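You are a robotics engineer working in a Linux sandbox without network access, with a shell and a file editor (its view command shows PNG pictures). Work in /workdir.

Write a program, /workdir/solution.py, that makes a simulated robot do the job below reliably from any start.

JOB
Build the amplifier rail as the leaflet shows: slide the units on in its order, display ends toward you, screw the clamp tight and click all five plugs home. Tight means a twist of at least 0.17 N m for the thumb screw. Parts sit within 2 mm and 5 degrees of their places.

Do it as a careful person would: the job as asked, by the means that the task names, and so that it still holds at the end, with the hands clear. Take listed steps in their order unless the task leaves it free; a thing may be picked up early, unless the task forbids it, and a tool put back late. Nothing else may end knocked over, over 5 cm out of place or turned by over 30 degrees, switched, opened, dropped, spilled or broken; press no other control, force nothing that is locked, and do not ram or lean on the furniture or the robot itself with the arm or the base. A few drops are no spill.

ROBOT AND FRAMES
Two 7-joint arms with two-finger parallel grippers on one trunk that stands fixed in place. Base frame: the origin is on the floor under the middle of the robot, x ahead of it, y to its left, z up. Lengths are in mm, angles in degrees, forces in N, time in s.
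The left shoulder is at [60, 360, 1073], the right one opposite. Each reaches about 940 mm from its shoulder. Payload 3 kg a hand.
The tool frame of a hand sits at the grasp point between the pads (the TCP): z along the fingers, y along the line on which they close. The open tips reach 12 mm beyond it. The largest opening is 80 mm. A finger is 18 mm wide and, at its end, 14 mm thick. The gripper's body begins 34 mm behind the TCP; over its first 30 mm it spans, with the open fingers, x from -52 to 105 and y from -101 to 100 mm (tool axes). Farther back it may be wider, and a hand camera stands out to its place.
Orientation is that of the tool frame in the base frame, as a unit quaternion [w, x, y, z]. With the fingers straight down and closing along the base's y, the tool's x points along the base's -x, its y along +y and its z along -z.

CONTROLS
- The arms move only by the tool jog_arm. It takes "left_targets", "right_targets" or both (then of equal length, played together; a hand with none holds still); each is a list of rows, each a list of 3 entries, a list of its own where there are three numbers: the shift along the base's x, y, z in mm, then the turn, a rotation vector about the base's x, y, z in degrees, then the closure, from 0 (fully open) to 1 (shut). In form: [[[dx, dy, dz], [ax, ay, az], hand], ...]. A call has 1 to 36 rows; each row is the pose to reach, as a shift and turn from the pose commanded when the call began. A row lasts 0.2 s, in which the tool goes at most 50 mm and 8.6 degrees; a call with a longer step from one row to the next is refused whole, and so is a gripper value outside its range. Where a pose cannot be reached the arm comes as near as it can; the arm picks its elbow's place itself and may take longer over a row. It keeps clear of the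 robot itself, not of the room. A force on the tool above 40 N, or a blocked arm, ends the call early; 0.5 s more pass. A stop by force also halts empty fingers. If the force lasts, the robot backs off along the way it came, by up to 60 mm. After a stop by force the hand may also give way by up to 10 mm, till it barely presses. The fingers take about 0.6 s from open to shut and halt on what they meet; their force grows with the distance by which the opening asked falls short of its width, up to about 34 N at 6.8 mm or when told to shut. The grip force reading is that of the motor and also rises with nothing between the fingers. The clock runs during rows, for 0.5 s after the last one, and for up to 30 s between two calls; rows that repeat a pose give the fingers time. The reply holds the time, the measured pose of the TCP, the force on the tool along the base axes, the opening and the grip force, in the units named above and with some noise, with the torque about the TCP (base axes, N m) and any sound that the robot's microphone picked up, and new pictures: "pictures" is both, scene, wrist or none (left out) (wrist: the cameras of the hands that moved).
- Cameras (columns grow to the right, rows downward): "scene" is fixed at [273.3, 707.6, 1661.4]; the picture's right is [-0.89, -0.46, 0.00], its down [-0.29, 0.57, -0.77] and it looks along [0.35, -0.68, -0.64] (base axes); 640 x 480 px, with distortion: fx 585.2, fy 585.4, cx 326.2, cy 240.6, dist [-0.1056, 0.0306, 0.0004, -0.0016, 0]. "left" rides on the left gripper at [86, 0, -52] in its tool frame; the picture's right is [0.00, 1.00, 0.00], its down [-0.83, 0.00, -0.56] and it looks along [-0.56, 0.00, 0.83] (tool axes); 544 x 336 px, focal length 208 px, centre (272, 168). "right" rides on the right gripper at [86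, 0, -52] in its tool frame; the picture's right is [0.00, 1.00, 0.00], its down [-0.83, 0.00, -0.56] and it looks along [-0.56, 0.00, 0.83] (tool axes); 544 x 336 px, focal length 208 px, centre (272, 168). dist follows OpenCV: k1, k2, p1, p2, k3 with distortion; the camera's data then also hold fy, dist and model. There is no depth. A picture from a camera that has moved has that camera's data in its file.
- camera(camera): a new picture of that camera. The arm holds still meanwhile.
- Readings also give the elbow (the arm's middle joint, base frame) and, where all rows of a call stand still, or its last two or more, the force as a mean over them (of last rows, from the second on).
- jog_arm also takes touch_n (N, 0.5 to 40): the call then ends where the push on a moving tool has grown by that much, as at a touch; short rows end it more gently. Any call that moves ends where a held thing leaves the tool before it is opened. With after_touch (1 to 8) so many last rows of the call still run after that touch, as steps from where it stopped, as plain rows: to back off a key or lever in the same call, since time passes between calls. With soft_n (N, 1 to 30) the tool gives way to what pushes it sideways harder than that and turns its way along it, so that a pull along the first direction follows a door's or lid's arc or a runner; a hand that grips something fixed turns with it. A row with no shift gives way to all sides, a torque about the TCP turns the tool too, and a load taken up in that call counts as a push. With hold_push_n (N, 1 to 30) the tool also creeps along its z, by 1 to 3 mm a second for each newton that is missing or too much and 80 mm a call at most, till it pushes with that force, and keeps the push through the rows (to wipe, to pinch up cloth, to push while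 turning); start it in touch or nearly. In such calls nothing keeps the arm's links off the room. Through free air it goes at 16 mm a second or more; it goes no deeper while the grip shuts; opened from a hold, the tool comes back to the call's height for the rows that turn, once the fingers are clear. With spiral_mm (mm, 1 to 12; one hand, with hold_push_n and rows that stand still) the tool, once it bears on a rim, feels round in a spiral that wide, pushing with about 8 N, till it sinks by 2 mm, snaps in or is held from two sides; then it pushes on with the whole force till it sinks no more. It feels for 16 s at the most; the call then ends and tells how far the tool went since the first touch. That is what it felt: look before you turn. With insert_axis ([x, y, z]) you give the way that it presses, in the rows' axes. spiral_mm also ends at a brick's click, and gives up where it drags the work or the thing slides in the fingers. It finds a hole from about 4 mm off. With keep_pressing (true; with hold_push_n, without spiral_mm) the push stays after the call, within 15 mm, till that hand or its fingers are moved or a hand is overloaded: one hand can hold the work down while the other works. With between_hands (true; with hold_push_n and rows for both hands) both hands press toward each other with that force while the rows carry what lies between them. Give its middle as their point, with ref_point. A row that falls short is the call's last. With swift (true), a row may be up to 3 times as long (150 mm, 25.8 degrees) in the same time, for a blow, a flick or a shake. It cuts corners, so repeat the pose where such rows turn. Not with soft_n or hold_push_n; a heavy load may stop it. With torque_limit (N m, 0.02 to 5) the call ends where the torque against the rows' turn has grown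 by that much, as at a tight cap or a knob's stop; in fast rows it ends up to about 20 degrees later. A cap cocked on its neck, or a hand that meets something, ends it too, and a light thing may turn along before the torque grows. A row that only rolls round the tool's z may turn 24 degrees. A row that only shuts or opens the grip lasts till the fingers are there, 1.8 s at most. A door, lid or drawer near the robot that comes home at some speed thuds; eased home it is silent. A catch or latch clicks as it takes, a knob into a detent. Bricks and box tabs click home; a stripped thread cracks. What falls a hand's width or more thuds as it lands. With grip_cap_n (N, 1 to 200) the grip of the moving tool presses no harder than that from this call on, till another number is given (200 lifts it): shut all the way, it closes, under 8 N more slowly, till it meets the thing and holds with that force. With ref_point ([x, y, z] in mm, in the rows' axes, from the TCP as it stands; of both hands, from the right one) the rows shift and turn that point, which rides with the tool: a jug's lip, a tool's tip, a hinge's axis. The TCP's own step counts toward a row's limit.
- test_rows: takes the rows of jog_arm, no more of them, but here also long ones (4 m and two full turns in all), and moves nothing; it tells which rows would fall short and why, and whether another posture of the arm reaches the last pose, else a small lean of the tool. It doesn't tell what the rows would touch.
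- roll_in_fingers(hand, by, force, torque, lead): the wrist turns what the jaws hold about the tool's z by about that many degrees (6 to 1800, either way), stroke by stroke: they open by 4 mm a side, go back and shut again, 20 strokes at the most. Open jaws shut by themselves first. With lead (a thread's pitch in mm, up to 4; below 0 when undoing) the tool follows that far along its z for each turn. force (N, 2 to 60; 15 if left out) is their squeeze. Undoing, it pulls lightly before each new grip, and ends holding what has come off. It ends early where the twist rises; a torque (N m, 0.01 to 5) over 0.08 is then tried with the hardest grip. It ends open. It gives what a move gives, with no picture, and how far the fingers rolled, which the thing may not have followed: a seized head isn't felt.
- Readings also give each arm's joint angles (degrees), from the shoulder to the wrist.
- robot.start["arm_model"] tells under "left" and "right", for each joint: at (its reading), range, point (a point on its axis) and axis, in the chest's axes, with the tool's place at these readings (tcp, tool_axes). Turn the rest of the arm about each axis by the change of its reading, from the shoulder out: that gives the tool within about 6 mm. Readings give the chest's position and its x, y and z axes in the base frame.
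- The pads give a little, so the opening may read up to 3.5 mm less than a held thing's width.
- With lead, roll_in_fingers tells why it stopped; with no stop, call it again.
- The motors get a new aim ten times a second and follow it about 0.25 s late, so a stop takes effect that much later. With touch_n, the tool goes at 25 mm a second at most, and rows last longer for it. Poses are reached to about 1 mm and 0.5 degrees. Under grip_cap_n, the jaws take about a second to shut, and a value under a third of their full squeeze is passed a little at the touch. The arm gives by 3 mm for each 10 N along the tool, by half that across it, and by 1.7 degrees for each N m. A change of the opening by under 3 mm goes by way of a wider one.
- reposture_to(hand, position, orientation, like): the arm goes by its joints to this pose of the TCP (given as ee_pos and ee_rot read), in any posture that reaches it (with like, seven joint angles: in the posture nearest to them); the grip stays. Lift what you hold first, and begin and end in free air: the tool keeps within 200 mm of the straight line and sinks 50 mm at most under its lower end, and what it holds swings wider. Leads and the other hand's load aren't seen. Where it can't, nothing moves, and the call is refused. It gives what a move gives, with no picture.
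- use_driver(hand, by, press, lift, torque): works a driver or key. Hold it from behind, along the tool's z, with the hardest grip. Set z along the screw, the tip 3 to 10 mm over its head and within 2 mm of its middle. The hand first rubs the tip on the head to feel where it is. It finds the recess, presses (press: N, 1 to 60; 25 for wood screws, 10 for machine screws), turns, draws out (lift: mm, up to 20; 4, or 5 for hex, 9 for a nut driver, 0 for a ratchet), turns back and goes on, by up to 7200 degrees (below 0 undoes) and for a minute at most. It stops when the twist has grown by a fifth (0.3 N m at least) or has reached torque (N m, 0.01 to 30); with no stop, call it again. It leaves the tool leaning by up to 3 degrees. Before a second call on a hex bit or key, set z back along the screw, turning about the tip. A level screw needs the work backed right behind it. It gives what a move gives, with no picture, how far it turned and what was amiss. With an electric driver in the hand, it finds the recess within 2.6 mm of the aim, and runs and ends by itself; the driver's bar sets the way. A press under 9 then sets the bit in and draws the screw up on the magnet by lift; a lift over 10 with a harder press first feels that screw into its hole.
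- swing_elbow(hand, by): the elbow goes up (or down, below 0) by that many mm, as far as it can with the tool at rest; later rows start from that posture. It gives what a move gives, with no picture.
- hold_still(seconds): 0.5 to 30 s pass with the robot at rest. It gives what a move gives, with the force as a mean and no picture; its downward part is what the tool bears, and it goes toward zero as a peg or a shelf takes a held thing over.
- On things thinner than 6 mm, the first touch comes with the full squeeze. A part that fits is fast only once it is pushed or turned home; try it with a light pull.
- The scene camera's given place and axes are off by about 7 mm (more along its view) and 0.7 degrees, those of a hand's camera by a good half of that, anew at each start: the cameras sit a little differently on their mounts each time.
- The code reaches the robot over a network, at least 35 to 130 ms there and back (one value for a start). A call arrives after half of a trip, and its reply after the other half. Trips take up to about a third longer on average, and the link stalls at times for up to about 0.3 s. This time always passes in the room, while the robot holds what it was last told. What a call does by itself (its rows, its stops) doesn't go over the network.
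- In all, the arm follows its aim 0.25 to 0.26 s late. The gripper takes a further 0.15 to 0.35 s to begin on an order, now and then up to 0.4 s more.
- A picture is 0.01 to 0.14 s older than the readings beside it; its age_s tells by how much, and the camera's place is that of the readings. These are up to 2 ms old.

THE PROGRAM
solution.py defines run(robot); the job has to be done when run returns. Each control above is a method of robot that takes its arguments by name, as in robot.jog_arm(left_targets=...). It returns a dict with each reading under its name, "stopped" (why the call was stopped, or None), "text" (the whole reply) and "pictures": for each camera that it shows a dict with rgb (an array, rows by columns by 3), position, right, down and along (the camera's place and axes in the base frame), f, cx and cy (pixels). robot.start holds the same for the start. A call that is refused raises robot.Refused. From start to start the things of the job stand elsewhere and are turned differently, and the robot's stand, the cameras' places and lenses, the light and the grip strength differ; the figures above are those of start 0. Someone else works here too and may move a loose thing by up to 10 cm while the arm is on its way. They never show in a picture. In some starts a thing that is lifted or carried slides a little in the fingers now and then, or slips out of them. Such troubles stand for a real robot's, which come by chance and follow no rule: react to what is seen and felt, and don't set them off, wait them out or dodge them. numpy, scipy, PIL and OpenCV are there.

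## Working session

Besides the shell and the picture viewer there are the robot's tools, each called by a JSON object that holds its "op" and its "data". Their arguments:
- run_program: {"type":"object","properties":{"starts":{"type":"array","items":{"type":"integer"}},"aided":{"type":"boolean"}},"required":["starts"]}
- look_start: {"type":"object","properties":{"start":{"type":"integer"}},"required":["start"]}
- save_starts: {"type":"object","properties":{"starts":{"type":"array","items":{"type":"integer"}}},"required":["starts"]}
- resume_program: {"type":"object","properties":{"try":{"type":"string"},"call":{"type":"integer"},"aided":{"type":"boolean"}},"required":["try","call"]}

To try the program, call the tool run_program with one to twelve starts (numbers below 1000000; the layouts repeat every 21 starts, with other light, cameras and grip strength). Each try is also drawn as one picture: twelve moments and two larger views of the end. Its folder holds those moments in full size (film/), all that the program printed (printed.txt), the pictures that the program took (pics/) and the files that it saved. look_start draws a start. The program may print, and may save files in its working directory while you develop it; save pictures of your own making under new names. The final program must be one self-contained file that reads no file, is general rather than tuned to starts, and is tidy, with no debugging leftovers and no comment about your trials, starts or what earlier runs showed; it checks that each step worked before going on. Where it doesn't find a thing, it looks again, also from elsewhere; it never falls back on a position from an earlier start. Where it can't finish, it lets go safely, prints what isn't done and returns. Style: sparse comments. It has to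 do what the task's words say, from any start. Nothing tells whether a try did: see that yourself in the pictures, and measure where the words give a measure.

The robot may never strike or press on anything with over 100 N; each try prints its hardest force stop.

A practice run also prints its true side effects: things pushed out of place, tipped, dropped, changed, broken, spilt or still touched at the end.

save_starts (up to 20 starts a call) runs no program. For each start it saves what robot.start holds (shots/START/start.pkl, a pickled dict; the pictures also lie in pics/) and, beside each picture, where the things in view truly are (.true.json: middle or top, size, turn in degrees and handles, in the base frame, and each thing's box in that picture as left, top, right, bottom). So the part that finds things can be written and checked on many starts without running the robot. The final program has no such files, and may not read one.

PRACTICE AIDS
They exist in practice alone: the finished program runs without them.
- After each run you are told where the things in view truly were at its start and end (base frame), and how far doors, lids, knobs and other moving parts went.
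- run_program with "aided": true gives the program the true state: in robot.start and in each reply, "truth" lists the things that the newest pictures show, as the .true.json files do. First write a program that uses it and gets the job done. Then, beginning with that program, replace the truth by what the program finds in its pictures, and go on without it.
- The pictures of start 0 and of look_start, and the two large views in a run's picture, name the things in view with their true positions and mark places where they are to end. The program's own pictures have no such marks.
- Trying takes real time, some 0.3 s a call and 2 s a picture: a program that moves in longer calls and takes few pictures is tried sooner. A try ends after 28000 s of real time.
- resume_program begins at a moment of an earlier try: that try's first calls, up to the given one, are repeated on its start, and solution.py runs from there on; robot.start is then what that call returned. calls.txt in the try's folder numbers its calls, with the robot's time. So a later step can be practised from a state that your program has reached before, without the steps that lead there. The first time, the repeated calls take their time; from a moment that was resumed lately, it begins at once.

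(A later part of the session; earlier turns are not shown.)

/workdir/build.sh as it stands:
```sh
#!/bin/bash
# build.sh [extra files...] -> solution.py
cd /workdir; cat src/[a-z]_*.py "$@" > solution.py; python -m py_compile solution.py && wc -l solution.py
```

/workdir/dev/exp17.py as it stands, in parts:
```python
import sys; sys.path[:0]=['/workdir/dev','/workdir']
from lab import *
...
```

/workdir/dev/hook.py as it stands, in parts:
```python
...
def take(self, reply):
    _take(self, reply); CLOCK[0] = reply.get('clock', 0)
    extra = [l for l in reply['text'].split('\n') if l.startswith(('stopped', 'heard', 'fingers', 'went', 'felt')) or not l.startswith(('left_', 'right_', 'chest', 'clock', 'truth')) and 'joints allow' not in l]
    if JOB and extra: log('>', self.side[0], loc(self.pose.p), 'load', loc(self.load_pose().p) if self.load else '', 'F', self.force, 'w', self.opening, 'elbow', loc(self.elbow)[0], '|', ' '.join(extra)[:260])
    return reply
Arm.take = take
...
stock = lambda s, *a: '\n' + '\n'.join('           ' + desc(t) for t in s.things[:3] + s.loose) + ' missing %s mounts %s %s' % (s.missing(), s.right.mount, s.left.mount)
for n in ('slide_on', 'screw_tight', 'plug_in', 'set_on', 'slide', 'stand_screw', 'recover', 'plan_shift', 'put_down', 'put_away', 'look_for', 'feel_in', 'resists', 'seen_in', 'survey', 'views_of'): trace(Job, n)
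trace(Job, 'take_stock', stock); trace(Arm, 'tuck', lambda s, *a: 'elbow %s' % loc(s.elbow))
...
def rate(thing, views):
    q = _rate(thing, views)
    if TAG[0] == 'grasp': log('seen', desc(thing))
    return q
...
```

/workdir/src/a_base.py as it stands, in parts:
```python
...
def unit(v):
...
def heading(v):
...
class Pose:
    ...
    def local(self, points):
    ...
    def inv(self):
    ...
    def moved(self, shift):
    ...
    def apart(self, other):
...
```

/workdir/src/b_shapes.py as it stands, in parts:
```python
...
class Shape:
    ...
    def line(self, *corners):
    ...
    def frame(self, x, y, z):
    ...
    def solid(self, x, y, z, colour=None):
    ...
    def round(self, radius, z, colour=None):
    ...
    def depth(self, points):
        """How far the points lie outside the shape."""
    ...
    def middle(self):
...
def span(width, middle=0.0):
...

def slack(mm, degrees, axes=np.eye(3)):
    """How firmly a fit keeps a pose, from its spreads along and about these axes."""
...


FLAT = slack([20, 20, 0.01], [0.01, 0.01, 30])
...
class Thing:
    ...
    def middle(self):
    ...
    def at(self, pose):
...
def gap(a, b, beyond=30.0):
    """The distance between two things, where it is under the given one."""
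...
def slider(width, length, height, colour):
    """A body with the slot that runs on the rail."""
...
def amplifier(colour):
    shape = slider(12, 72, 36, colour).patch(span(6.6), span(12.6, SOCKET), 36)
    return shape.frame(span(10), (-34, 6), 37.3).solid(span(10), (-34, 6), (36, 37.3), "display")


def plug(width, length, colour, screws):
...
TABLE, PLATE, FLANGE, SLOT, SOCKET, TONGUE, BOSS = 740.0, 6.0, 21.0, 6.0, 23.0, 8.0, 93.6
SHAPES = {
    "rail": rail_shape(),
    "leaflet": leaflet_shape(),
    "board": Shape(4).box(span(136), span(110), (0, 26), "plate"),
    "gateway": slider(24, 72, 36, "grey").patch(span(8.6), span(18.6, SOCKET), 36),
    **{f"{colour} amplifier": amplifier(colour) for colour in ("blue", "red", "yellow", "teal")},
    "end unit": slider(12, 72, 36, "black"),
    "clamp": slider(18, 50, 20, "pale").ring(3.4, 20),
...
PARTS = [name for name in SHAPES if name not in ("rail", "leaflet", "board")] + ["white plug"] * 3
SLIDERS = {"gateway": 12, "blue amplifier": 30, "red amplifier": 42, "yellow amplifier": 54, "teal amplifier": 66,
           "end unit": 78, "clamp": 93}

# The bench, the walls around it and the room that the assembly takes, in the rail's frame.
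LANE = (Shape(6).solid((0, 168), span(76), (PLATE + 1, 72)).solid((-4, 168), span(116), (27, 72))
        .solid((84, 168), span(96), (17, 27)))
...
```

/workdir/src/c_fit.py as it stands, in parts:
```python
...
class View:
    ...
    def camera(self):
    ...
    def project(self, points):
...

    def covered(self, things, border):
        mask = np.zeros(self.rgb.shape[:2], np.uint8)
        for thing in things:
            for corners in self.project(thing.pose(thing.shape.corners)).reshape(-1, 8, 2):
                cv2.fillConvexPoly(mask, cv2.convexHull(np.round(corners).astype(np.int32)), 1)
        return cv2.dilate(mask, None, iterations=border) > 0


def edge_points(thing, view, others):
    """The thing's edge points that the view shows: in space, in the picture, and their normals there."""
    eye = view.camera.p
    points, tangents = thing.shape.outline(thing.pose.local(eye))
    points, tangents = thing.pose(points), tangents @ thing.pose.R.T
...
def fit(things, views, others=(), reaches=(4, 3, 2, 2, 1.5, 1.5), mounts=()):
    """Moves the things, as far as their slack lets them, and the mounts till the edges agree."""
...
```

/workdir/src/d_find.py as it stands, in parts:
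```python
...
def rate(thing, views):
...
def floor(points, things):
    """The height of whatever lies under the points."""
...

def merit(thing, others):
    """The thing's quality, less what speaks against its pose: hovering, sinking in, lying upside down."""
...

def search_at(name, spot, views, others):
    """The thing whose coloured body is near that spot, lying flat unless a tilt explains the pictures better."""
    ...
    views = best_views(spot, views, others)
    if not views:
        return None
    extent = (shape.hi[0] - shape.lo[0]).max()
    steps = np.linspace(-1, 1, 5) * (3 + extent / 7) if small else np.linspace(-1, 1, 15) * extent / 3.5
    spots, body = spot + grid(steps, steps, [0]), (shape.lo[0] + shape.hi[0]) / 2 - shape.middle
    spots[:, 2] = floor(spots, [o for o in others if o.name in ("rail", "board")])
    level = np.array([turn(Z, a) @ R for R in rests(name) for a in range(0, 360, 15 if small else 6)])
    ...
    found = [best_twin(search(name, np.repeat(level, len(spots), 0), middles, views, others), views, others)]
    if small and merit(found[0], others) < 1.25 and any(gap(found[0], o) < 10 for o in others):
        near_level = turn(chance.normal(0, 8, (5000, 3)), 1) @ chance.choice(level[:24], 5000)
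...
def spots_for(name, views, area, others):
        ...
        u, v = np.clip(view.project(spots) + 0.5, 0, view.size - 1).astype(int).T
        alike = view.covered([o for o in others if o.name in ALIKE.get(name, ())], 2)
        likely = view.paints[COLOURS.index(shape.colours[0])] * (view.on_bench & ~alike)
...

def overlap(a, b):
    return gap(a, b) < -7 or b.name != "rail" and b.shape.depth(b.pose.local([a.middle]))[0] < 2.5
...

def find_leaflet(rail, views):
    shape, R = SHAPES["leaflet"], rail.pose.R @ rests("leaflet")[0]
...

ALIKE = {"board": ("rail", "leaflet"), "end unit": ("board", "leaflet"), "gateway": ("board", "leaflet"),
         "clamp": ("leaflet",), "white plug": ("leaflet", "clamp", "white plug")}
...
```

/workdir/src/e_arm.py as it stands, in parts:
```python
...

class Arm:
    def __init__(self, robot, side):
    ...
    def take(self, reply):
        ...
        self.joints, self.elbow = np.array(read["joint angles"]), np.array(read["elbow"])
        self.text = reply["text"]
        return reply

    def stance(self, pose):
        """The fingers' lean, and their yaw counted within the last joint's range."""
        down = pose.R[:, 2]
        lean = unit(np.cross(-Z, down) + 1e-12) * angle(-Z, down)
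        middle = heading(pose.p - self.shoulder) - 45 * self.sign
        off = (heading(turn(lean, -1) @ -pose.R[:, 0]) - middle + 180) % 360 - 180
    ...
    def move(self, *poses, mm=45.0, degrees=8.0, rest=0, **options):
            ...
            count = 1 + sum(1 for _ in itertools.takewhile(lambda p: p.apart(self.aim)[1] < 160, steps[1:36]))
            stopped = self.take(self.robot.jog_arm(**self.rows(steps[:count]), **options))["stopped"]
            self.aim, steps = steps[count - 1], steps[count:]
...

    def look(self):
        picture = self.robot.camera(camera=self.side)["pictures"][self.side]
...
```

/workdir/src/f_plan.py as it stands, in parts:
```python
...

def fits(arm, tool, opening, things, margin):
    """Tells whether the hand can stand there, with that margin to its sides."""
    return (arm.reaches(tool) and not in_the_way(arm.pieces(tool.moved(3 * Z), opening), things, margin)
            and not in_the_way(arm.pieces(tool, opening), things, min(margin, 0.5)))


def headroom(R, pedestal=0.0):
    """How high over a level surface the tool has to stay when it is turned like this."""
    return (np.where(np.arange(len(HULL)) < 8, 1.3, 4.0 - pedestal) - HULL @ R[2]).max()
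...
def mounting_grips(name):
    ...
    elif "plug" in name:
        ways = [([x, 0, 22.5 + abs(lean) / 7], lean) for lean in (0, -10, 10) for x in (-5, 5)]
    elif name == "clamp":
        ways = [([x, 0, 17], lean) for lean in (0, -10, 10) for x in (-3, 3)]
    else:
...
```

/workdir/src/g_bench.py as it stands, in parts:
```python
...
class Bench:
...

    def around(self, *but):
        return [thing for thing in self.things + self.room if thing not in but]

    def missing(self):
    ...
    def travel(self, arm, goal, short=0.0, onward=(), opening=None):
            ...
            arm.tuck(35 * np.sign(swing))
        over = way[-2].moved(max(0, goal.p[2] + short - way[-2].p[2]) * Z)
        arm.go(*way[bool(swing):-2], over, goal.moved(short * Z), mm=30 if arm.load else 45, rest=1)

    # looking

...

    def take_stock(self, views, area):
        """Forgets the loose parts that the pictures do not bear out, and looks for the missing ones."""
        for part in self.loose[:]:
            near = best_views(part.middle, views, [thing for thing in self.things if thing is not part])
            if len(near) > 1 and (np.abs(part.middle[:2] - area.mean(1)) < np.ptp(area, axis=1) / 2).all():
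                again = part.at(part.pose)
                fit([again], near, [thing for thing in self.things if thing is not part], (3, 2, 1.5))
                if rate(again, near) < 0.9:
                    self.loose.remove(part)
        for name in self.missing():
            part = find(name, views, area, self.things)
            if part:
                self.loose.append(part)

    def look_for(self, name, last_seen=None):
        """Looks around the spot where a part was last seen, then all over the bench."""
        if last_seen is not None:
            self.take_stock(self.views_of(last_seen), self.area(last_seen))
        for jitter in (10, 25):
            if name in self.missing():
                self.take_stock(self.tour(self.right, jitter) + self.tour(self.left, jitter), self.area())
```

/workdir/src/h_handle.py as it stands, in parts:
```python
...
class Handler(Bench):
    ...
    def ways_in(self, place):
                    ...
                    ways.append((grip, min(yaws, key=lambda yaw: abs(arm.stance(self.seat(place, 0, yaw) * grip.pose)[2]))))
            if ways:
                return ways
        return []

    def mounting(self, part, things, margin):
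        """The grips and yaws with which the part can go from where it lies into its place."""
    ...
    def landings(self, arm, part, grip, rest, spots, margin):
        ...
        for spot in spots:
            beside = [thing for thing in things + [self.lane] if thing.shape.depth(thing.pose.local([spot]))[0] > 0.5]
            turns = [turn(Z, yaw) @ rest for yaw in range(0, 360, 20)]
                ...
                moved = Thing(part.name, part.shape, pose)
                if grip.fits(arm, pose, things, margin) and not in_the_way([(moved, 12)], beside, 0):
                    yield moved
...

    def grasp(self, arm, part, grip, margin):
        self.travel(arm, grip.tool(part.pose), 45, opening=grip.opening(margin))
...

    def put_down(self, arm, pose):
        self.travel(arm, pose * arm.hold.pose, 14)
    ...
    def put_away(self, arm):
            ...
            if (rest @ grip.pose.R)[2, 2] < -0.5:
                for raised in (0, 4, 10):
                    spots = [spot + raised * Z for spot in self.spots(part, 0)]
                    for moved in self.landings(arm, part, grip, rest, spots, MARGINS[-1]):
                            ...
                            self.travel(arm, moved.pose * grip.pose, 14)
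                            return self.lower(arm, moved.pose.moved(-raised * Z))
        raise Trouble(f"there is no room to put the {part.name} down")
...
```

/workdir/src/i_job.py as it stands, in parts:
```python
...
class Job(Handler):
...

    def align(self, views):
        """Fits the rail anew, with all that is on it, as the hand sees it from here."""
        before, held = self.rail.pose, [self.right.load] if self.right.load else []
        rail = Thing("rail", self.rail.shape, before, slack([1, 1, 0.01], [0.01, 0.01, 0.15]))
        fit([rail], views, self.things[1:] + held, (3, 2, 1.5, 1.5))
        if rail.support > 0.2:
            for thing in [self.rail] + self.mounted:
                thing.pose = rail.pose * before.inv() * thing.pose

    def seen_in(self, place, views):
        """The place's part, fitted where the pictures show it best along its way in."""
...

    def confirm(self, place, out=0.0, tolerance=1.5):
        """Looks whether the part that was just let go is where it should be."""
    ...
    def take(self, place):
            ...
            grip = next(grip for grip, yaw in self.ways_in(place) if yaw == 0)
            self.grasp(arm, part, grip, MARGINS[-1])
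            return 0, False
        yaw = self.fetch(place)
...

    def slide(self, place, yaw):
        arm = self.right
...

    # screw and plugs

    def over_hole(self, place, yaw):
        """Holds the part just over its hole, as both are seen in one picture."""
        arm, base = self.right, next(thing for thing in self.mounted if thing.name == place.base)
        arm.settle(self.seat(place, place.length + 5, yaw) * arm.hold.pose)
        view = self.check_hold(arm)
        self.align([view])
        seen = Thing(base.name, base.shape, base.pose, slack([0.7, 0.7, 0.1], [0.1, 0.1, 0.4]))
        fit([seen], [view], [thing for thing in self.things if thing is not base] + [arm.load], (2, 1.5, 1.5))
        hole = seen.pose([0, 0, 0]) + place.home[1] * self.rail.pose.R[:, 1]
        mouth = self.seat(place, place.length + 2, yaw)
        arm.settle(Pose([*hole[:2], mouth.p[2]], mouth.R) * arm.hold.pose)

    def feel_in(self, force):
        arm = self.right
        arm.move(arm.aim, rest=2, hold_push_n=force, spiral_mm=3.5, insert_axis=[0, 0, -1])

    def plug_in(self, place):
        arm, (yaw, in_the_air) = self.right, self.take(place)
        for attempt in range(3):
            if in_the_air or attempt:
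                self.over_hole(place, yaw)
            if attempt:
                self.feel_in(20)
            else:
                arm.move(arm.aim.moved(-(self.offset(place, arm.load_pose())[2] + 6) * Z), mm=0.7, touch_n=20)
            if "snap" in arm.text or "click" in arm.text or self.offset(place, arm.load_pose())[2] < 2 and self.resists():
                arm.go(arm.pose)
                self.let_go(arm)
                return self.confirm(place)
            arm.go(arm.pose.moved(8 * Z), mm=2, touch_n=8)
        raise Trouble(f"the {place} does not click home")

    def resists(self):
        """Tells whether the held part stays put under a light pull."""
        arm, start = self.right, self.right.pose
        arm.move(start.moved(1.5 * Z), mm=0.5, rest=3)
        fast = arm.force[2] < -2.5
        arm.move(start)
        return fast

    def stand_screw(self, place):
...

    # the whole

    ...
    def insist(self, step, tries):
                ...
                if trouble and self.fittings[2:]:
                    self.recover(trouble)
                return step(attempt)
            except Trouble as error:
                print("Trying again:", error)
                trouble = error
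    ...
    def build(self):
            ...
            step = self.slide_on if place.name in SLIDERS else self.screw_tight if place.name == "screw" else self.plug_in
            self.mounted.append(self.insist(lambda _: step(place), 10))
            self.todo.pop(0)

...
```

View /workdir/v/a.png

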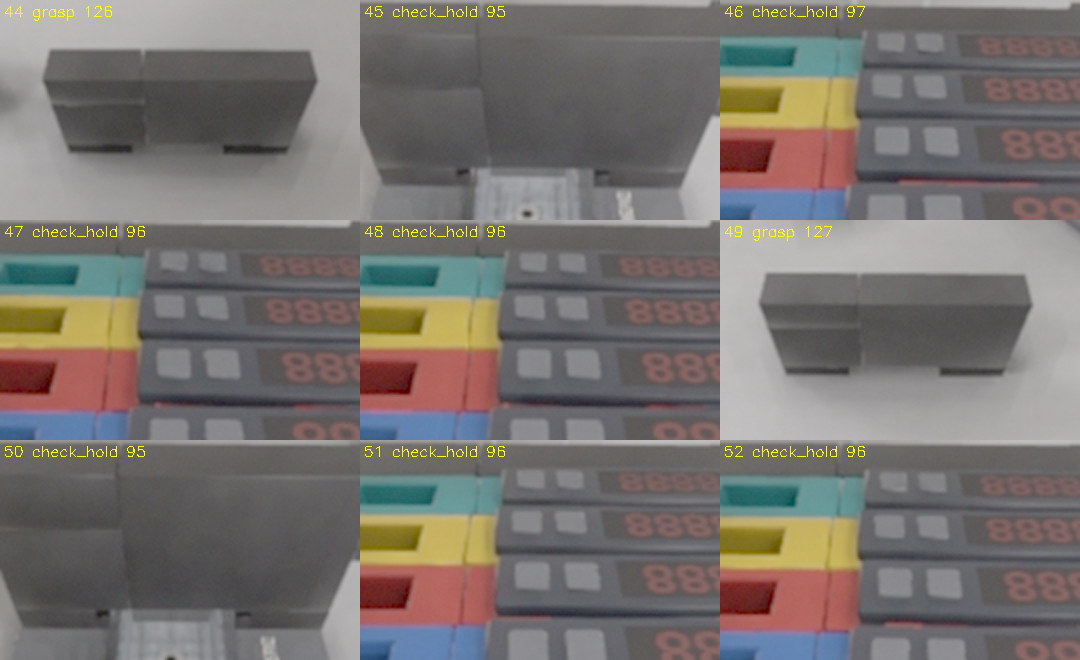

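```bash
cd /workdir; cat > /tmp/ed.py <<'E'
def sub(f, old, new, count=1):
    p='/workdir/src/'+f; s=open(p).read()
    assert s.count(old)==count, (f, s.count(old), old[:80])
    open(p,'w').write(s.replace(old,new))
def between(f, start, end, new):
    p='/workdir/src/'+f; s=open(p).read()
    assert s.count(start)==1, (f, s.count(start), start)
    i=s.index(start); j=s.index(end,i) if end else len(s)
    open(p,'w').write(s[:i]+new+s[j:])
E
cp /tmp/ed.py dev/ed.py; cat > /tmp/p1.py <<'E'
import sys; sys.path.insert(0,'/workdir/dev')
from ed import *
# shapes
between('b_shapes.py','def slack(','FLAT = ','''def slack(mm, degrees, axes=np.eye(3), lever=(0, 0, 0)):
    """How firmly a fit keeps a pose, from its spreads along and about these axes at the end of the lever."""
    rows = np.block([[axes.T, np.radians(np.cross(lever, axes.T))], [np.zeros((3, 3)), axes.T]])
    rows /= np.r_[np.broadcast_to(mm, 3), np.broadcast_to(degrees, 3)][:, None]
    return rows.T @ rows


''')
sub('b_shapes.py','''.solid(span(10), (-34, 6), (36, 37.3), "display")

''','''.solid(span(10), (-34, 6), (36, 37.6), "display")


def end_unit():
    """It has no display, but the same seam as the others on the side of the sockets."""
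    shape = slider(12, 72, 36, "black").line((-6, 11, SLOT), (-6, 11, 36), (6, 11, 36), (6, 11, SLOT))
    return shape.line((-6, 11, 26.5), (-6, 36, 26.5)).line((6, 11, 26.5), (6, 36, 26.5))

''')
sub('b_shapes.py','shape.frame(span(10), (-34, 6), 37.3)','shape.frame(span(10), (-34, 6), 37.6)')
sub('b_shapes.py','"end unit": slider(12, 72, 36, "black"),','"end unit": end_unit(),')
between('b_shapes.py','SLIDERS = {','\n# The bench','''SLIDERS = {"gateway": 12.2, "blue amplifier": 30.3, "red amplifier": 42.4, "yellow amplifier": 54.4,
           "teal amplifier": 66.5, "end unit": 78.5, "clamp": 93.5}
''')
# fit
between('c_fit.py','    def covered(','def edge_points','''    def covered(self, things, border):
        mask = np.zeros(self.rgb.shape[:2], np.uint8)
        for thing in things:
            for corners in thing.pose(thing.shape.corners).reshape(-1, 8, 3):
                points = np.linspace(corners[:, None], corners[None], 20).reshape(-1, 3)
                uv = self.project(points[self.camera.local(points)[:, 2] > 5])
                if len(uv):
                    cv2.fillConvexPoly(mask, cv2.convexHull(np.round(uv).astype(np.int32)), 1)
        return cv2.dilate(mask, None, iterations=border) > 0


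''')
# find
between('d_find.py','def merit(','def search_at','''def clearance(thing, others):
    """How far the thing is from all that could bear it."""
    gaps = [gap(thing, other) for other in others if other.name != "leaflet"]
    return min(gaps + [thing.pose(thing.shape.points)[:, 2].min() - TABLE])


def merit(thing, others):
    """The thing's quality, less what speaks against its pose: hovering, sinking in, lying upside down."""
    return thing.quality - 0.06 * np.clip(abs(clearance(thing, others)) - 1.2, 0, 5) + 0.04 * thing.pose.R[2, 2]


''')
sub('d_find.py','''    if not views:
        return None
    extent''','''    if len(views) < 2:
        return None
    extent''')
sub('d_find.py','floor(spots, [o for o in others if o.name in ("rail", "board")])','floor(spots, others)')
sub('d_find.py','merit(found[0], others) < 1.25 and any(gap(found[0], o) < 10 for o in others):','merit(found[0], others) < CERTAIN and any(gap(found[0], o) < 10 for o in others):')
sub('d_find.py','if o.name in ALIKE.get(name, ())], 2)','if o.name in ALIKE.get(name, ()) + ("leaflet",)], 2)')
between('d_find.py','def overlap(','def find_leaflet','''def possible(thing, others):
    """Tells whether the thing neither hovers nor lies inside another."""
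    inside = [other.shape.depth(other.pose.local([thing.middle]))[0] < 2.5 for other in others if other.name != "rail"]
    return -7 < clearance(thing, others) < 5 and not any(inside)


def find(name, views, area, others):
    best = None
    for spot in spots_for(name, views, area, others)[:4]:
        thing = search_at(name, spot, views, others)
        if thing and possible(thing, others) and thing.quality > (best.quality if best else PLAUSIBLE):
            best = thing
            if best.quality > CERTAIN:
                break
    return best


''')
between('d_find.py','ALIKE = {',None,'''ALIKE = {"board": ("rail",), "end unit": ("board",), "gateway": ("board",), "white plug": ("clamp", "white plug")}
CERTAIN, CLEAR, PLAUSIBLE = 1.25, 1.0, 0.7
''')
# arm
sub('e_arm.py','''        self.text = reply["text"]
        return reply
''','''        self.text = reply["text"]
        return reply.get("stopped")

    def neutral(self, point):
        """The hand's yaw there with the last joint in the middle of its range."""
        return heading(point - self.shoulder) - 45 * self.sign
''')
sub('e_arm.py','middle = heading(pose.p - self.shoulder) - 45 * self.sign','middle = self.neutral(pose.p)')
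sub('e_arm.py','**options))["stopped"]','**options))')
sub('e_arm.py','''    def look(self):''','''    def roll(self, degrees, torque, lead):
        """Turns a screw's head in strokes; tells whether it reached the torque."""
        self.take(self.robot.roll_in_fingers(hand=self.side, by=float(degrees), force=60, torque=torque, lead=lead))
        self.aim, self.closure = self.pose, 1 - self.opening / 80
        return "rose to the torque" in self.text

    def look(self):''')
sub('e_arm.py','''class Arm:''','''def pad_axes(R):
    """Level along the pads, across them, and up along them."""
    level = unit(np.cross(R[:, 1], Z))
    return np.array([level, R[:, 1], np.cross(level, R[:, 1])]).T


def raised(tool, mm):
    return tool.moved(mm * pad_axes(tool.R)[:, 2])


class Arm:''')
# plan
between('f_plan.py','def fits(arm','def headroom','''def fits(arm, tool, opening, things, margin):
    """Tells whether the hand can come down and stand there, with that margin to its sides."""
    stages = [(3, margin), (0, min(margin, 0.5))] + [(12, 0.5), (25, 0.5)] * int(abs(tool.R[2, 1]) > 0.05)
    return arm.reaches(tool) and not any(
        in_the_way(arm.pieces(raised(tool, mm), opening), things, room) for mm, room in stages)


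''')
sub('f_plan.py','22.5 + abs(lean) / 7','23.3 + abs(lean) / 7')
sub('f_plan.py','for x in (-3, 3)]','for x in (-5, 5)]')
# bench
between('g_bench.py','        over = way[-2].moved(max','    # looking','''        goal = goal.moved(short * Z)
        over = way[-2].moved(max(0, goal.p[2] - way[-2].p[2]) * Z)
        slow = min(over.p[2] - goal.p[2], 50) if goal.p[2] < TABLE + 140 else 0
        arm.go(*way[bool(swing):-2], over, goal.moved(slow * Z), mm=30 if arm.load else 45, rest=1)
        if slow:
            arm.go(goal, mm=5, rest=1, touch_n=8)

''')
between('g_bench.py','    def take_stock(',None,'''    def take_stock(self, views, area):
        """Forgets the loose parts that the pictures do not bear out, and looks for the missing ones."""
        doubted = []
        for part in self.loose[:]:
            others = self.beside(part)
            near = best_views(part.middle, views, others)
            if len(near) > 1 and (np.abs(part.middle[:2] - area.mean(1)) < np.ptp(area, axis=1) / 2).all():
                again = part.at(part.pose)
                fit([again], near, others, (3, 2, 1.5))
                if rate(again, near) < 0.9:
                    self.loose.remove(part)
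                    doubted += [again] * int(again.quality > 0.6)
        for name in self.missing():
            found = [part for part in doubted if part.name == name and possible(part, self.things)]
            found += filter(None, [find(name, views, area, self.things)])
            if found:
                self.loose.append(max(found, key=lambda part: part.quality))

    def look_all_over(self, jitter):
        self.take_stock(self.tour(self.right, jitter) + self.tour(self.left, jitter), self.area())

    def look_for(self, name):
        for jitter in (10, 25):
            if name in self.missing():
                self.look_all_over(jitter)
''')
sub('g_bench.py','''    def around(self, *but):
        return [thing for thing in self.things + self.room if thing not in but]
''','''    def beside(self, part):
        return [thing for thing in self.things if thing is not part]

    def around(self, part=None):
        return self.beside(part) + self.room
''')
# handle
between('h_handle.py','''            if ways:
                return ways''','    def mounting(','''            if ways:
                return sorted(ways, key=lambda way: abs(arm.stance(self.seat(place, 0, way[1]) * way[0].pose)[2]) > 100)
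        return []

''')
between('h_handle.py','    def grasp(','    def put_down(','''    def hover(self, arm, part, grip, margin):
        """Opens the hand over the part and looks whether it still lies there."""
        tool = grip.tool(part.pose)
        self.travel(arm, raised(tool, 45), onward=[tool], opening=grip.opening(margin))
        view = self.look(arm)
        seen = Thing(part.name, part.shape, part.pose, FLAT if part.slack is FLAT else slack([2, 2, 0.6], 2))
        fit([seen], [view], self.beside(part), (4, 3, 2, 2, 1.5, 1.5))
        if rate(seen, [view]) > 0.6 and seen.pose.apart(part.pose)[0] < 5:
            part.pose = seen.pose
        elif not part.trusted:
            raise Trouble(f"the {part.name} is not where it was", part)
        part.trusted = False
        return seen, view

    def grasp(self, arm, part, grip):
        tool = grip.tool(part.pose)
        arm.go(raised(tool, 28), mm=5, rest=1, touch_n=6)
        arm.settle(raised(tool, 24))
        if arm.move(arm.true(tool), mm=3, rest=1, touch_n=4) and arm.pose.apart(tool)[0] > 2:
            arm.move(raised(arm.aim, 30), mm=5)
            raise Trouble(f"the fingers met something by the {part.name}", part)
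        arm.grip(0)
        arm.load, arm.hold = part, Grip(grip.pose * Pose(tool.local(arm.pose.p) * [1, 0, 1]), grip.width)
        self.loose.remove(part)
        if not arm.holding():
            raise Trouble(f"the {part.name} is not between the fingers")

    def pick(self, arm, part, grip, margin):
        seen, view = self.hover(arm, part, grip, margin)
        twin = best_twin(seen.at(seen.pose), [view], self.beside(part))
        if twin.quality > max(seen.quality + 0.06, PLAUSIBLE):
            part.pose = twin.pose
            raise Trouble(f"the {part.name} lies the other way round")
        self.grasp(arm, part, grip)
        arm.go(arm.aim.moved(15 * Z), mm=4, touch_n=10)

    def check_hold(self, arm):
        """Finds how the part sits in the fingers now; it is likelier to have sunk than to have gone sideways."""
        view, part = arm.look(), arm.load
        pose, axes = arm.load_pose(), pad_axes(arm.pose.R)
        sunk, shifted = (Thing(part.name, part.shape, pose, slack([mm, 0.15, 3], [0.5, 5, 0.5], axes, arm.pose.p - pose.p))
                         for mm in (0.15, 3))
        for guess in (sunk, shifted):
            fit([guess], [view], self.things, (6, 4, 3, 2, 2, 1.5))
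        best = shifted if shifted.support > sunk.support + 0.08 else sunk
        if not arm.holding() or best.support < 0.25:
            raise Trouble(f"the {part.name} does not sit right in the fingers")
        part.pose, part.support, arm.hold.pose = best.pose, best.support, best.pose.inv() * arm.pose
        return view

    def let_go(self, arm):
        part, part.pose = arm.load, arm.load_pose()
        arm.grip(arm.hold.opening(MARGINS[1]))
        arm.load = None
        arm.move(raised(arm.aim, 45), mm=8, rest=1)
        return part

''')
sub('h_handle.py','''                for raised in (0, 4, 10):
                    spots = [spot + raised * Z for''','''                for height in (0, 4, 10):
                    spots = [spot + height * Z for''')
sub('h_handle.py','moved.pose.moved(-raised * Z)','moved.pose.moved(-height * Z)')
sub('h_handle.py','''            beside = [thing for thing in things''','''            near = [thing for thing in things''')
sub('h_handle.py','in_the_way([(moved, 12)], beside, 0)','in_the_way([(moved, 12)], near, 0)')
# job
between('i_job.py','    def align(','    def seen_in','''    def align(self, views):
        """Fits the rail anew, with all that is on it, as the hand sees it from here."""
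        held = [self.right.load] if self.right.load else []
        rail = Thing("rail", self.rail.shape, self.rail.pose, slack([1, 1, 0.01], [0.01, 0.01, 0.15]))
        fit([rail], views, self.beside(self.rail) + held, (3, 2, 1.5, 1.5))
        if rail.support > 0.2:
            self.rail.pose, self.mounted = rail.pose, []
            self.mounted = self.assembly(PLACES[:-len(self.todo)])

''')
sub('i_job.py','self.rail.pose, self.mounted = rail.pose, []\n','self.rail.pose = rail.pose\n')
sub('i_job.py','tolerance=1.5','tolerance=2.0')
sub('i_job.py','''            self.grasp(arm, part, grip, MARGINS[-1])
''','''            self.hover(arm, part, grip, MARGINS[-1])
            self.grasp(arm, part, grip)
''')
between('i_job.py','    def slide(self','    # screw and plugs','''    def slide(self, place):
        arm, along = self.right, self.rail.pose.R[:, 0]
        for lift in (0.8, -1.2, 0.4):
            left = self.offset(place, arm.load_pose())[0]
            if left < 7 or not arm.move(arm.aim.moved((6 - left) * along), mm=4, touch_n=10):
                arm.move(arm.aim.moved(-12 * along), mm=0.5, touch_n=8)
            left = self.offset(place, arm.load_pose())[0]
            if not arm.holding():
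                raise Trouble(f"the {place.name} has left the fingers")
            if left < 3.5:
                return
            arm.move(arm.aim.moved(4 * along + lift * Z), mm=1, touch_n=10)
        arm.move(arm.aim.moved((place.length - left - 4) * along), mm=4, touch_n=12)
        raise Trouble(f"the {place.name} sticks on the rail")

    def slide_on(self, place):
        yaw, in_the_air = self.take(place)
        if in_the_air:
            self.set_on(place, yaw)
        self.slide(place)
        self.let_go(self.right)
        self.confirm(place)

''')
between('i_job.py','    def over_hole(','    # the whole','''    def over_hole(self, place, yaw):
        """Holds the part just over its hole, as both are seen in one picture."""
        arm = self.right
        arm.settle(self.seat(place, place.length + 5, yaw) * arm.hold.pose)
        view = self.check_hold(arm)
        self.align([view])
        base = next(thing for thing in self.mounted if thing.name == place.base)
        seen = Thing(base.name, base.shape, base.pose, slack([0.4, 0.7, 0.1], [0.1, 0.1, 0.4], base.pose.R))
        fit([seen], [view], self.beside(base) + [arm.load], (2, 1.5, 1.5))
        mouth = self.seat(place, place.length + 2, yaw)
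        arm.settle(Pose([*seen.pose(place.home[1] * Y)[:2], mouth.p[2]], mouth.R) * arm.hold.pose)

    def height(self, place):
        return self.offset(place, self.right.load_pose())[2]

    def lower_to(self, place, height, mm, force):
        self.right.move(self.right.aim.moved((height - self.height(place)) * Z), mm=mm, touch_n=force)

    def feel_in(self, force):
        self.right.move(self.right.aim, rest=2, hold_push_n=force, spiral_mm=3.5, insert_axis=[0, 0, -1])

    def resists(self):
        """Tells whether the held part stays put under a light pull."""
        arm, start = self.right, self.right.pose
        arm.move(start.moved(1.5 * Z), mm=0.5, rest=3)
        fast = arm.force[2] < -2.5
        arm.move(start)
        return fast

    def plug_in(self, place):
        arm, (yaw, in_the_air) = self.right, self.take(place)
        for attempt in range(3):
            if in_the_air or attempt:
                self.over_hole(place, yaw)
                self.lower_to(place, 3, 0.7, 5)
            if self.height(place) > place.length - 1.2:
                self.feel_in(18)
            else:
                self.lower_to(place, -7, 0.7, 20)
            if "snap" in arm.text or "click" in arm.text or self.height(place) < 2 and self.resists():
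                arm.go(arm.pose)
                self.let_go(arm)
                self.confirm(place)
                return
            arm.go(arm.pose.moved(8 * Z), mm=2, touch_n=8)
        raise Trouble(f"the {place} does not click home")

    def stand_screw(self, place):
        arm, (yaw, _) = self.right, self.take(place)
        for attempt in range(3):
            self.over_hole(place, yaw)
            if attempt:
                self.feel_in(6)
            self.lower_to(place, 3, 1, 3)
            if self.height(place) < place.length - 8:
                self.let_go(arm)
                return
            arm.go(arm.aim.moved(8 * Z), mm=2, touch_n=8)
        raise Trouble("the screw does not go into the clamp")

    def screw_tight(self, place):
        arm, started, self.started = self.right, self.started, None
        if started:
            self.loose.remove(started)
        else:
            self.stand_screw(place)

        def head(out, yaw=45):
            return Pose(self.seat(place, out + 56).p, pointing(arm.neutral(self.rail.middle) + yaw))

        def height():
            return max(0.0, self.offset(place, self.confirm(place, place.released, 8).pose)[2])

        self.started = Thing("screw", SHAPES["screw"], self.seat(place, place.released))
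        self.loose.append(self.started)
        self.travel(arm, head(place.released + 35), onward=[head(0), head(0, 55), head(0, -130)], opening=40)
        self.loose.remove(self.started)
        self.started, left, slips = None, height(), 0
        for _ in range(9):
            arm.settle(head(left + 18))
            arm.go(arm.true(head(left)), mm=3, touch_n=5)
            tight = arm.roll(min(360 * left + 200, 1500), 0.28 if slips < 2 else 0.22, 1.0 if left > 0.5 else 0.01)
            arm.go(arm.aim.moved(35 * Z), head(left + 35), rest=1)
            slips, left = slips + (left < 0.5), height()
            if tight and left < 1.5:
                return
        raise Trouble("the screw does not get tight", Thing("screw", SHAPES["screw"], self.seat(place, left)))

''')
sub('i_job.py','''                    self.recover(trouble)
                return''','''                    self.recover(trouble)
                    if attempt % 4 == 0:
                        self.look_all_over(15)
                return''')
sub('i_job.py','''            self.mounted.append(self.insist(lambda _: step(place), 10))
            self.todo.pop(0)''','''            self.insist(lambda _: step(place), 12)
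            self.mounted += self.assembly([self.todo.pop(0)])''')
E
python /tmp/p1.py && sed -i "s/^    _take(self, reply); CLOCK/    out = _take(self, reply); CLOCK/; s/^    return reply$/    return out/; s/if TAG\[0\] == 'grasp': log/if TAG[0] == 'hover': log/; s/'set_on', 'slide',/'set_on', 'slide', 'hover',/" dev/hook.py && ./build.sh dev/hook.py; cat dev/det.py dev/t5.py
```

```text
1805 solution.py
from cal import *
from st5 import cmp
def prep(n,run):
    S=shots(run,n); b=bench(n); k=sum(s['name']=='first' for s in S)
    V=[see(b,s) for s in [S[0]]+S[k:k+2]]
    rail=Thing('rail',RAIL,Pose([*NOM[n],740],turn(Z,-90))); calibrate(rail,V); b.rail=rail; b.fittings=[rail]
    b.room = [Thing("bench", BENCH, rail.pose), Thing("walls", WALLS, rail.pose)]
    V=[see(b,s) for s in S if s['name'] in('first','tour')]
    L=[v for v in V if v.mount is b.left.mount and v.inside(v.project(rail.middle))]
    if L: calibrate(rail.at(rail.pose),L)
    T={}
    for s in S:
        for q in s['truth'] or []:
            if 'size' in q: T.setdefault((q['name'],tuple(q['centre'])),q)
    return S,b,V,list(T.values())
def wrong(t,T):
    from st5 import TN
    key=TN.get(t.name,'rail amplifier'); C=[q for q in T if key in q['name']]
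    q=min(C,key=lambda q:np.linalg.norm(t.middle-q['centre']))
    dy=(heading(t.pose.R[:,0])-q['yaw']+180)%360-180
    if 'amplifier' not in t.name and t.name!='gateway': dy=(dy+90)%180-90
    return np.linalg.norm(t.middle-q['centre'])>2.5 or abs(angle(t.pose.R[:,2],Z)-q['tilt'])>4 or (q['tilt']<5 and abs(dy)>3)
def short(t,T):
    return '%s%s%.2f'%(t.name[:3],'~' if t.slack is FREE else ' ',t.quality)+(' WRONG[%s]'%cmp(t,T) if wrong(t,T) else '')
if __name__=='__main__':
  for n in map(int,sys.argv[1:]):
    S,b,V,T=prep(n,23 if n==3 else 24 if n<11 else 25); t0=time.time(); rail=b.rail
    L=find_leaflet(rail,V); q=[q for q in T if 'leaflet' in q['name']][0]
    out=['%d leaf %.2f %s %.1f'%(n,L.support,(L.pose.p+98*turn(Z,q['yaw'])@Y-q['centre'])[:2].round(),heading(L.pose.R[:,0])-q['yaw'])]
    others=[rail,L]; c=rail.pose(BENCH.corners); area=np.c_[c.min(0)+15,c.max(0)-15][:2]
    for name in ['board']+PARTS:
        t=find(name,V,area,others)
        if t: others.append(t); out.append(short(t,T))
        else: out.append(name+' MISSING')
    W=[t.middle for t in others if t.name=='white plug']; out.append('mind %.0f'%min(np.linalg.norm(a-c) for a,c in itertools.combinations(W,2)))
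    print(' | '.join(out),'%.0fs'%(time.time()-t0))
# offline planning test from the survey pictures
from det import *
import os
def job(n):
    f='/tmp/stock%d.pk'%n
    if not os.path.exists(f):
        S,b,V,T=prep(n,23 if n==3 else 24); b.fittings.append(find_leaflet(b.rail,V)); b.fittings.append(find('board',V,b.area(),b.fittings)); b.take_stock(V,b.area())
        pickle.dump([(t.name,t.pose.p,t.pose.R) for t in b.things],open(f,'wb'))
    j=Job(Fake(n)); T=[Thing(a,SHAPES[a],Pose(p,R)) for a,p,R in pickle.load(open(f,'rb'))]
    j.rail=T[0]; j.fittings=T[:3]; j.loose=T[3:]; j.room=[Thing("bench", BENCH, j.rail.pose), Thing("walls", WALLS, j.rail.pose)]
    return j
def fake(j,out):
    d=lambda t:'%s%s/%.0f'%(t.name[:3],j.rail.pose.local(t.middle).round().astype(int).tolist(),askew(t.name,t.pose.R))
    def pick(arm,part,grip,margin):
        j.loose.remove(part); arm.load,arm.hold=part,grip; out.append('%s %s m%s lean%.0f'%(arm.side[0],d(part),margin,angle((part.pose*grip.pose).R[:,2],-Z))+(' tw%d'%grip.twist if grip.twist else ''))
    def put(arm,pose):
        t=Thing(arm.load.name,arm.load.shape,pose); j.loose.append(t); arm.load=None; out[-1]='SHIFT '+out[-1]+'->'+d(t)
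    j.pick,j.put_down=pick,put
if __name__=='__main__':
  for n in map(int,sys.argv[1:]):
    j=job(n); out=[]; fake(j,out); t0=time.time()
    print(n,'ways',[len(j.ways_in(p)) for p in PLACES],'%.0fs'%(time.time()-t0))
    for p in PLACES:
        t0=time.time()
        try: j.fetch(p)
        except Trouble as e: out.append('FAIL %s'%e); j.loose.remove(j.candidates(p)[0])
        if time.time()-t0>3: out.append('(%.0fs)'%(time.time()-t0))
        j.right.load=None; j.mounted+=j.assembly([p]); j.todo.pop(0)
    print('   '+' | '.join(o for o in out if not (o.startswith('r ') and o.endswith('m3 lean0'))),flush=True)
```

```bash
cd /workdir; sed -i 's/self.assembly(PLACES\[:-len(self.todo)\])/self.assembly(PLACES[:len(self.mounted)])/' src/i_job.py; sed -i "s/t.name!='gateway': dy/t.name not in ('gateway','end unit'): dy/" dev/det.py; ./build.sh dev/hook.py; (python dev/det.py 1 3 4 5 > /tmp/d1.txt 2>&1 &) ; python dev/det.py 6 8 9 10 > /tmp/d2.txt 2>&1; sleep 20; cat /tmp/d1.txt /tmp/d2.txt
```

```text
1805 solution.py
Traceback (most recent call last):
  File "/workdir/dev/det.py", line 2, in <module>
    from st5 import cmp
  File "/workdir/dev/st5.py", line 4, in <module>
    D=pickle.load(open('st1.pkl','rb'))
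                  ~~~~^^^^^^^^^^^^^^^^
FileNotFoundError: [Errno 2] No such file or directory: 'st1.pkl'
Traceback (most recent call last):
  File "/workdir/dev/det.py", line 2, in <module>
    from st5 import cmp
  File "/workdir/dev/st5.py", line 4, in <module>
    D=pickle.load(open('st1.pkl','rb'))
                  ~~~~^^^^^^^^^^^^^^^^
FileNotFoundError: [Errno 2] No such file or directory: 'st1.pkl'
```

```bash
cd /workdir/dev; (python det.py 1 3 4 5 > /tmp/d1.txt 2>&1 &) ; python det.py 6 8 9 10 > /tmp/d2.txt 2>&1; sleep 20; cat /tmp/d1.txt /tmp/d2.txt
```

```text
6 leaf 0.47 [-3.  2.] -0.1 | boa 1.43 | gat 0.96 | blu 1.36 | red 1.45 | yel 1.42 | tea 1.38 | end 1.16 WRONG[d [ 0.1 -0.5 -0. ] yaw -69/110 tilt 0/0] | cla 1.28 | scr 1.20 | gre 1.31 | whi 1.26 | whi 1.16 | whi 1.09 | whi 1.07 | mind 119 101s
8 leaf 0.43 [-4. -1.] 0.5 | boa 1.38 | gat 1.07 | blu 1.50 | red 1.38 | yel 1.41 | tea 1.37 | end 1.38 | cla 1.38 | scr 1.13 | gre 1.22 | whi 1.21 | whi 1.20 | whi 1.16 | whi 1.10 | mind 45 95s
9 leaf 0.49 [-3. -1.] 0.4 | boa 1.46 | gat 1.15 | blu 1.53 | red 1.46 | yel 1.57 | tea 1.59 | end 1.32 | cla 1.47 | scr~1.17 | gre 1.38 | whi 1.32 | whi 1.26 | whi 1.28 | whi 1.17 | mind 99 97s
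10 leaf 0.38 [ 8. -3.] 0.4 | boa 1.31 | gat 1.01 | blu 1.46 | red 1.30 | yel 1.43 | tea 1.25 | end 1.26 | cla 1.39 | scr 1.26 | gre 1.23 | whi 1.46 | whi 1.36 | whi 1.15 | whi~1.08 | mind 47 122s
```

```bash
cd /workdir/dev; sleep 30; cat /tmp/d1.txt; (python t5.py 1 3 4 5 > /tmp/d1.txt 2>&1 &) ; python t5.py 6 8 9 10 > /tmp/d2.txt 2>&1; sleep 15; cat /tmp/d1.txt /tmp/d2.txt
```

```text
1 leaf 0.41 [-5. -0.] 0.1 | boa 1.34 | gat 1.04 | blu 1.40 | red 1.29 | yel 1.32 | tea 1.34 | end 1.30 | cla 1.21 | scr 1.25 | gre 1.27 | whi 1.19 | whi 1.11 | whi 1.07 | whi 1.07 | mind 46 117s
3 leaf 0.47 [-4.  2.] -0.5 | boa 1.35 | gat 1.00 | blu 1.49 | red 1.46 | yel 1.50 | tea 1.46 | end 1.27 | cla 1.27 | scr 1.15 | gre 1.29 | whi 1.23 | whi 1.28 | whi 1.10 | whi 1.03 | mind 114 116s
4 leaf 0.42 [-3.  2.] -0.1 | boa 1.50 | gat 1.08 | blu 1.59 | red 1.52 | yel 1.50 | tea 1.45 | end 1.13 | cla 1.42 | scr 1.20 | gre 1.31 | whi 1.31 | whi 1.23 | whi 1.17 | whi 1.15 | mind 73 152s
5 leaf 0.47 [-4.  1.] -0.1 | boa 1.49 | gat 0.92 | blu 1.51 | red 1.50 | yel 1.43 | tea 1.43 | end 1.13 | cla 1.43 | scr 1.13 | gre~1.21 | whi 1.32 | whi 1.34 | whi 1.16 | whi 1.14 | mind 100 87s
1 ways [2, 2, 4, 4, 4, 4, 8, 4, 12, 12, 12, 12, 12] 6s
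   SHIFT r whi[89, 37, 18]/0 m3 lean15->whi[-45, -150, 12]/0 | SHIFT r whi[76, 81, 12]/0 m3 lean0->whi[285, -135, 12]/0 | SHIFT l gre[-69, 93, 12]/0 m3 lean15->gre[-120, -135, 12]/0 | r scr[-200, -136, 9]/0 m3 lean45 | SHIFT l whi[-238, -49, 12]/0 m3 lean0->whi[-15, -150, 12]/0
3 ways [4, 4, 4, 4, 4, 4, 8, 4, 12, 12, 12, 12, 12] 7s
   SHIFT r whi[27, -37, 18]/0 m3 lean30->whi[-105, -150, 12]/0 | SHIFT r tea[113, -86, 19]/0 m3 lean0->tea[105, -150, 19]/0 | SHIFT r scr[-48, 65, 9]/0 m1.5 lean15->scr[-195, -150, 9]/0 | (4s) | r scr[-195, -150, 9]/0 m3 lean45 | SHIFT l whi[-160, 81, 12]/0 m3 lean15->whi[-165, -150, 12]/0 | r gre[-250, -49, 12]/0 m3 lean10
4 ways [2, 4, 4, 4, 4, 4, 4, 4, 12, 12, 12, 12, 6] 7s
   SHIFT r whi[95, -59, 12]/0 m3 lean0->whi[300, -150, 12]/0 | SHIFT l whi[-55, 31, 12]/0 m3 lean15->whi[-225, -150, 12]/0 | (80s) | SHIFT r red[300, 14, 19]/0 m3 lean0->red[60, -150, 19]/0 | (3s) | SHIFT r yel[492, -130, 19]/0 m3 lean15->yel[60, -150, 19]/0 | (5s) | SHIFT r scr[-91, -151, 9]/0 m3 lean0->scr[60, -150, 9]/0 | r scr[60, -150, 9]/0 m3 lean45 | SHIFT r gre[-150, -96, 12]/0 m3 lean0->gre[-120, -150, 12]/0 | r gre[-120, -150, 12]/0 m3 lean10
5 ways [4, 4, 4, 4, 4, 4, 8, 4, 12, 12, 12, 12, 12] 6s
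   SHIFT r gre[132, -2, 29]/8 m3 lean4->gre[15, -150, 12]/0 | SHIFT r scr[198, 47, 9]/0 m3 lean0->scr[345, 45, 9]/0 | SHIFT r red[400, 214, 19]/0 m3 lean45->red[375, -120, 19]/0 | r scr[345, 45, 9]/0 m3 lean45 | SHIFT l whi[-143, 89, 12]/0 m3 lean15->whi[-120, -150, 12]/0 | SHIFT l whi[-243, 41, 12]/0 m3 lean0->whi[-225, -150, 12]/0
6 ways [2, 2, 4, 4, 4, 4, 8, 4, 12, 12, 12, 12, 12] 6s
   SHIFT r scr[125, 34, 15]/0 m1.5 lean15->scr[-75, -150, 9]/0 | SHIFT r whi[131, -82, 5]/90 m3 lean0->whi[120, -150, 5]/90 | (3s) | r tea[430, -145, 19]/0 m3 lean10 | r scr[-75, -150, 9]/0 m3 lean45 | SHIFT r whi[-81, 92, 12]/0 m3 lean30->whi[-30, -135, 12]/0 | SHIFT r whi[120, -150, 5]/90 m3 lean45->whi[-139, -8, 38]/0 | r whi[-139, -8, 38]/0 m3 lean10 | SHIFT l whi[-226, 20, 12]/0 m3 lean0->whi[-60, -150, 12]/0
8 ways [2, 4, 4, 4, 4, 4, 8, 4, 12, 12, 12, 12, 8] 5s
   SHIFT r gat[120, 61, 18]/0 m3 lean15->gat[300, -60, 18]/0 | SHIFT r end[356, 167, 18]/0 m1.5 lean45 tw-40->end[360, 0, 18]/0 | (6s) | r scr[13, -113, 9]/0 m3 lean45 | SHIFT r whi[-160, -86, 5]/90 m3 lean45->whi[-128, 20, 38]/0 | SHIFT l whi[-128, 20, 38]/0 m3 lean0->whi[-75, -120, 12]/0 | r gre[54, -109, 12]/0 m3 lean10
9 ways [4, 4, 4, 4, 4, 4, 8, 4, 12, 12, 12, 12, 12] 5s
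   SHIFT r end[172, -79, 18]/0 m3 lean0->end[165, -150, 18]/0 | SHIFT r scr[119, 56, 11]/8 m3 lean0->scr[-75, -120, 9]/0 | SHIFT r whi[47, 46, 18]/0 m3 lean0->whi[-195, -150, 12]/0 | SHIFT r whi[198, 29, 12]/0 m3 lean0->whi[390, 15, 12]/0 | SHIFT r whi[-45, 14, 5]/90 m3 lean15->whi[360, -135, 5]/90 | (5s) | r scr[-75, -120, 9]/0 m3 lean45 | SHIFT r whi[360, -135, 5]/90 m3 lean45->whi[-126, 14, 38]/0
10 ways [4, 4, 4, 4, 4, 4, 8, 4, 12, 12, 12, 12, 12] 6s
   SHIFT r whi[44, 0, 23]/18 m3 lean6->whi[165, -150, 12]/0 | SHIFT r yel[97, 63, 19]/0 m3 lean0->yel[315, 45, 19]/0 | SHIFT r whi[16, 77, 12]/0 m3 lean0->whi[-210, -150, 12]/0 | SHIFT r scr[-106, -159, 9]/0 m3 lean0->scr[75, -150, 9]/0 | r scr[75, -150, 9]/0 m3 lean45 | SHIFT r whi[-89, -78, 12]/0 m3 lean0->whi[-105, -150, 12]/0
```

```bash
cd /workdir; ./build.sh dev/hook.py; ls runs | tail -3
```

```text
1805 solution.py
024_start8
024_start9
025_start10
```

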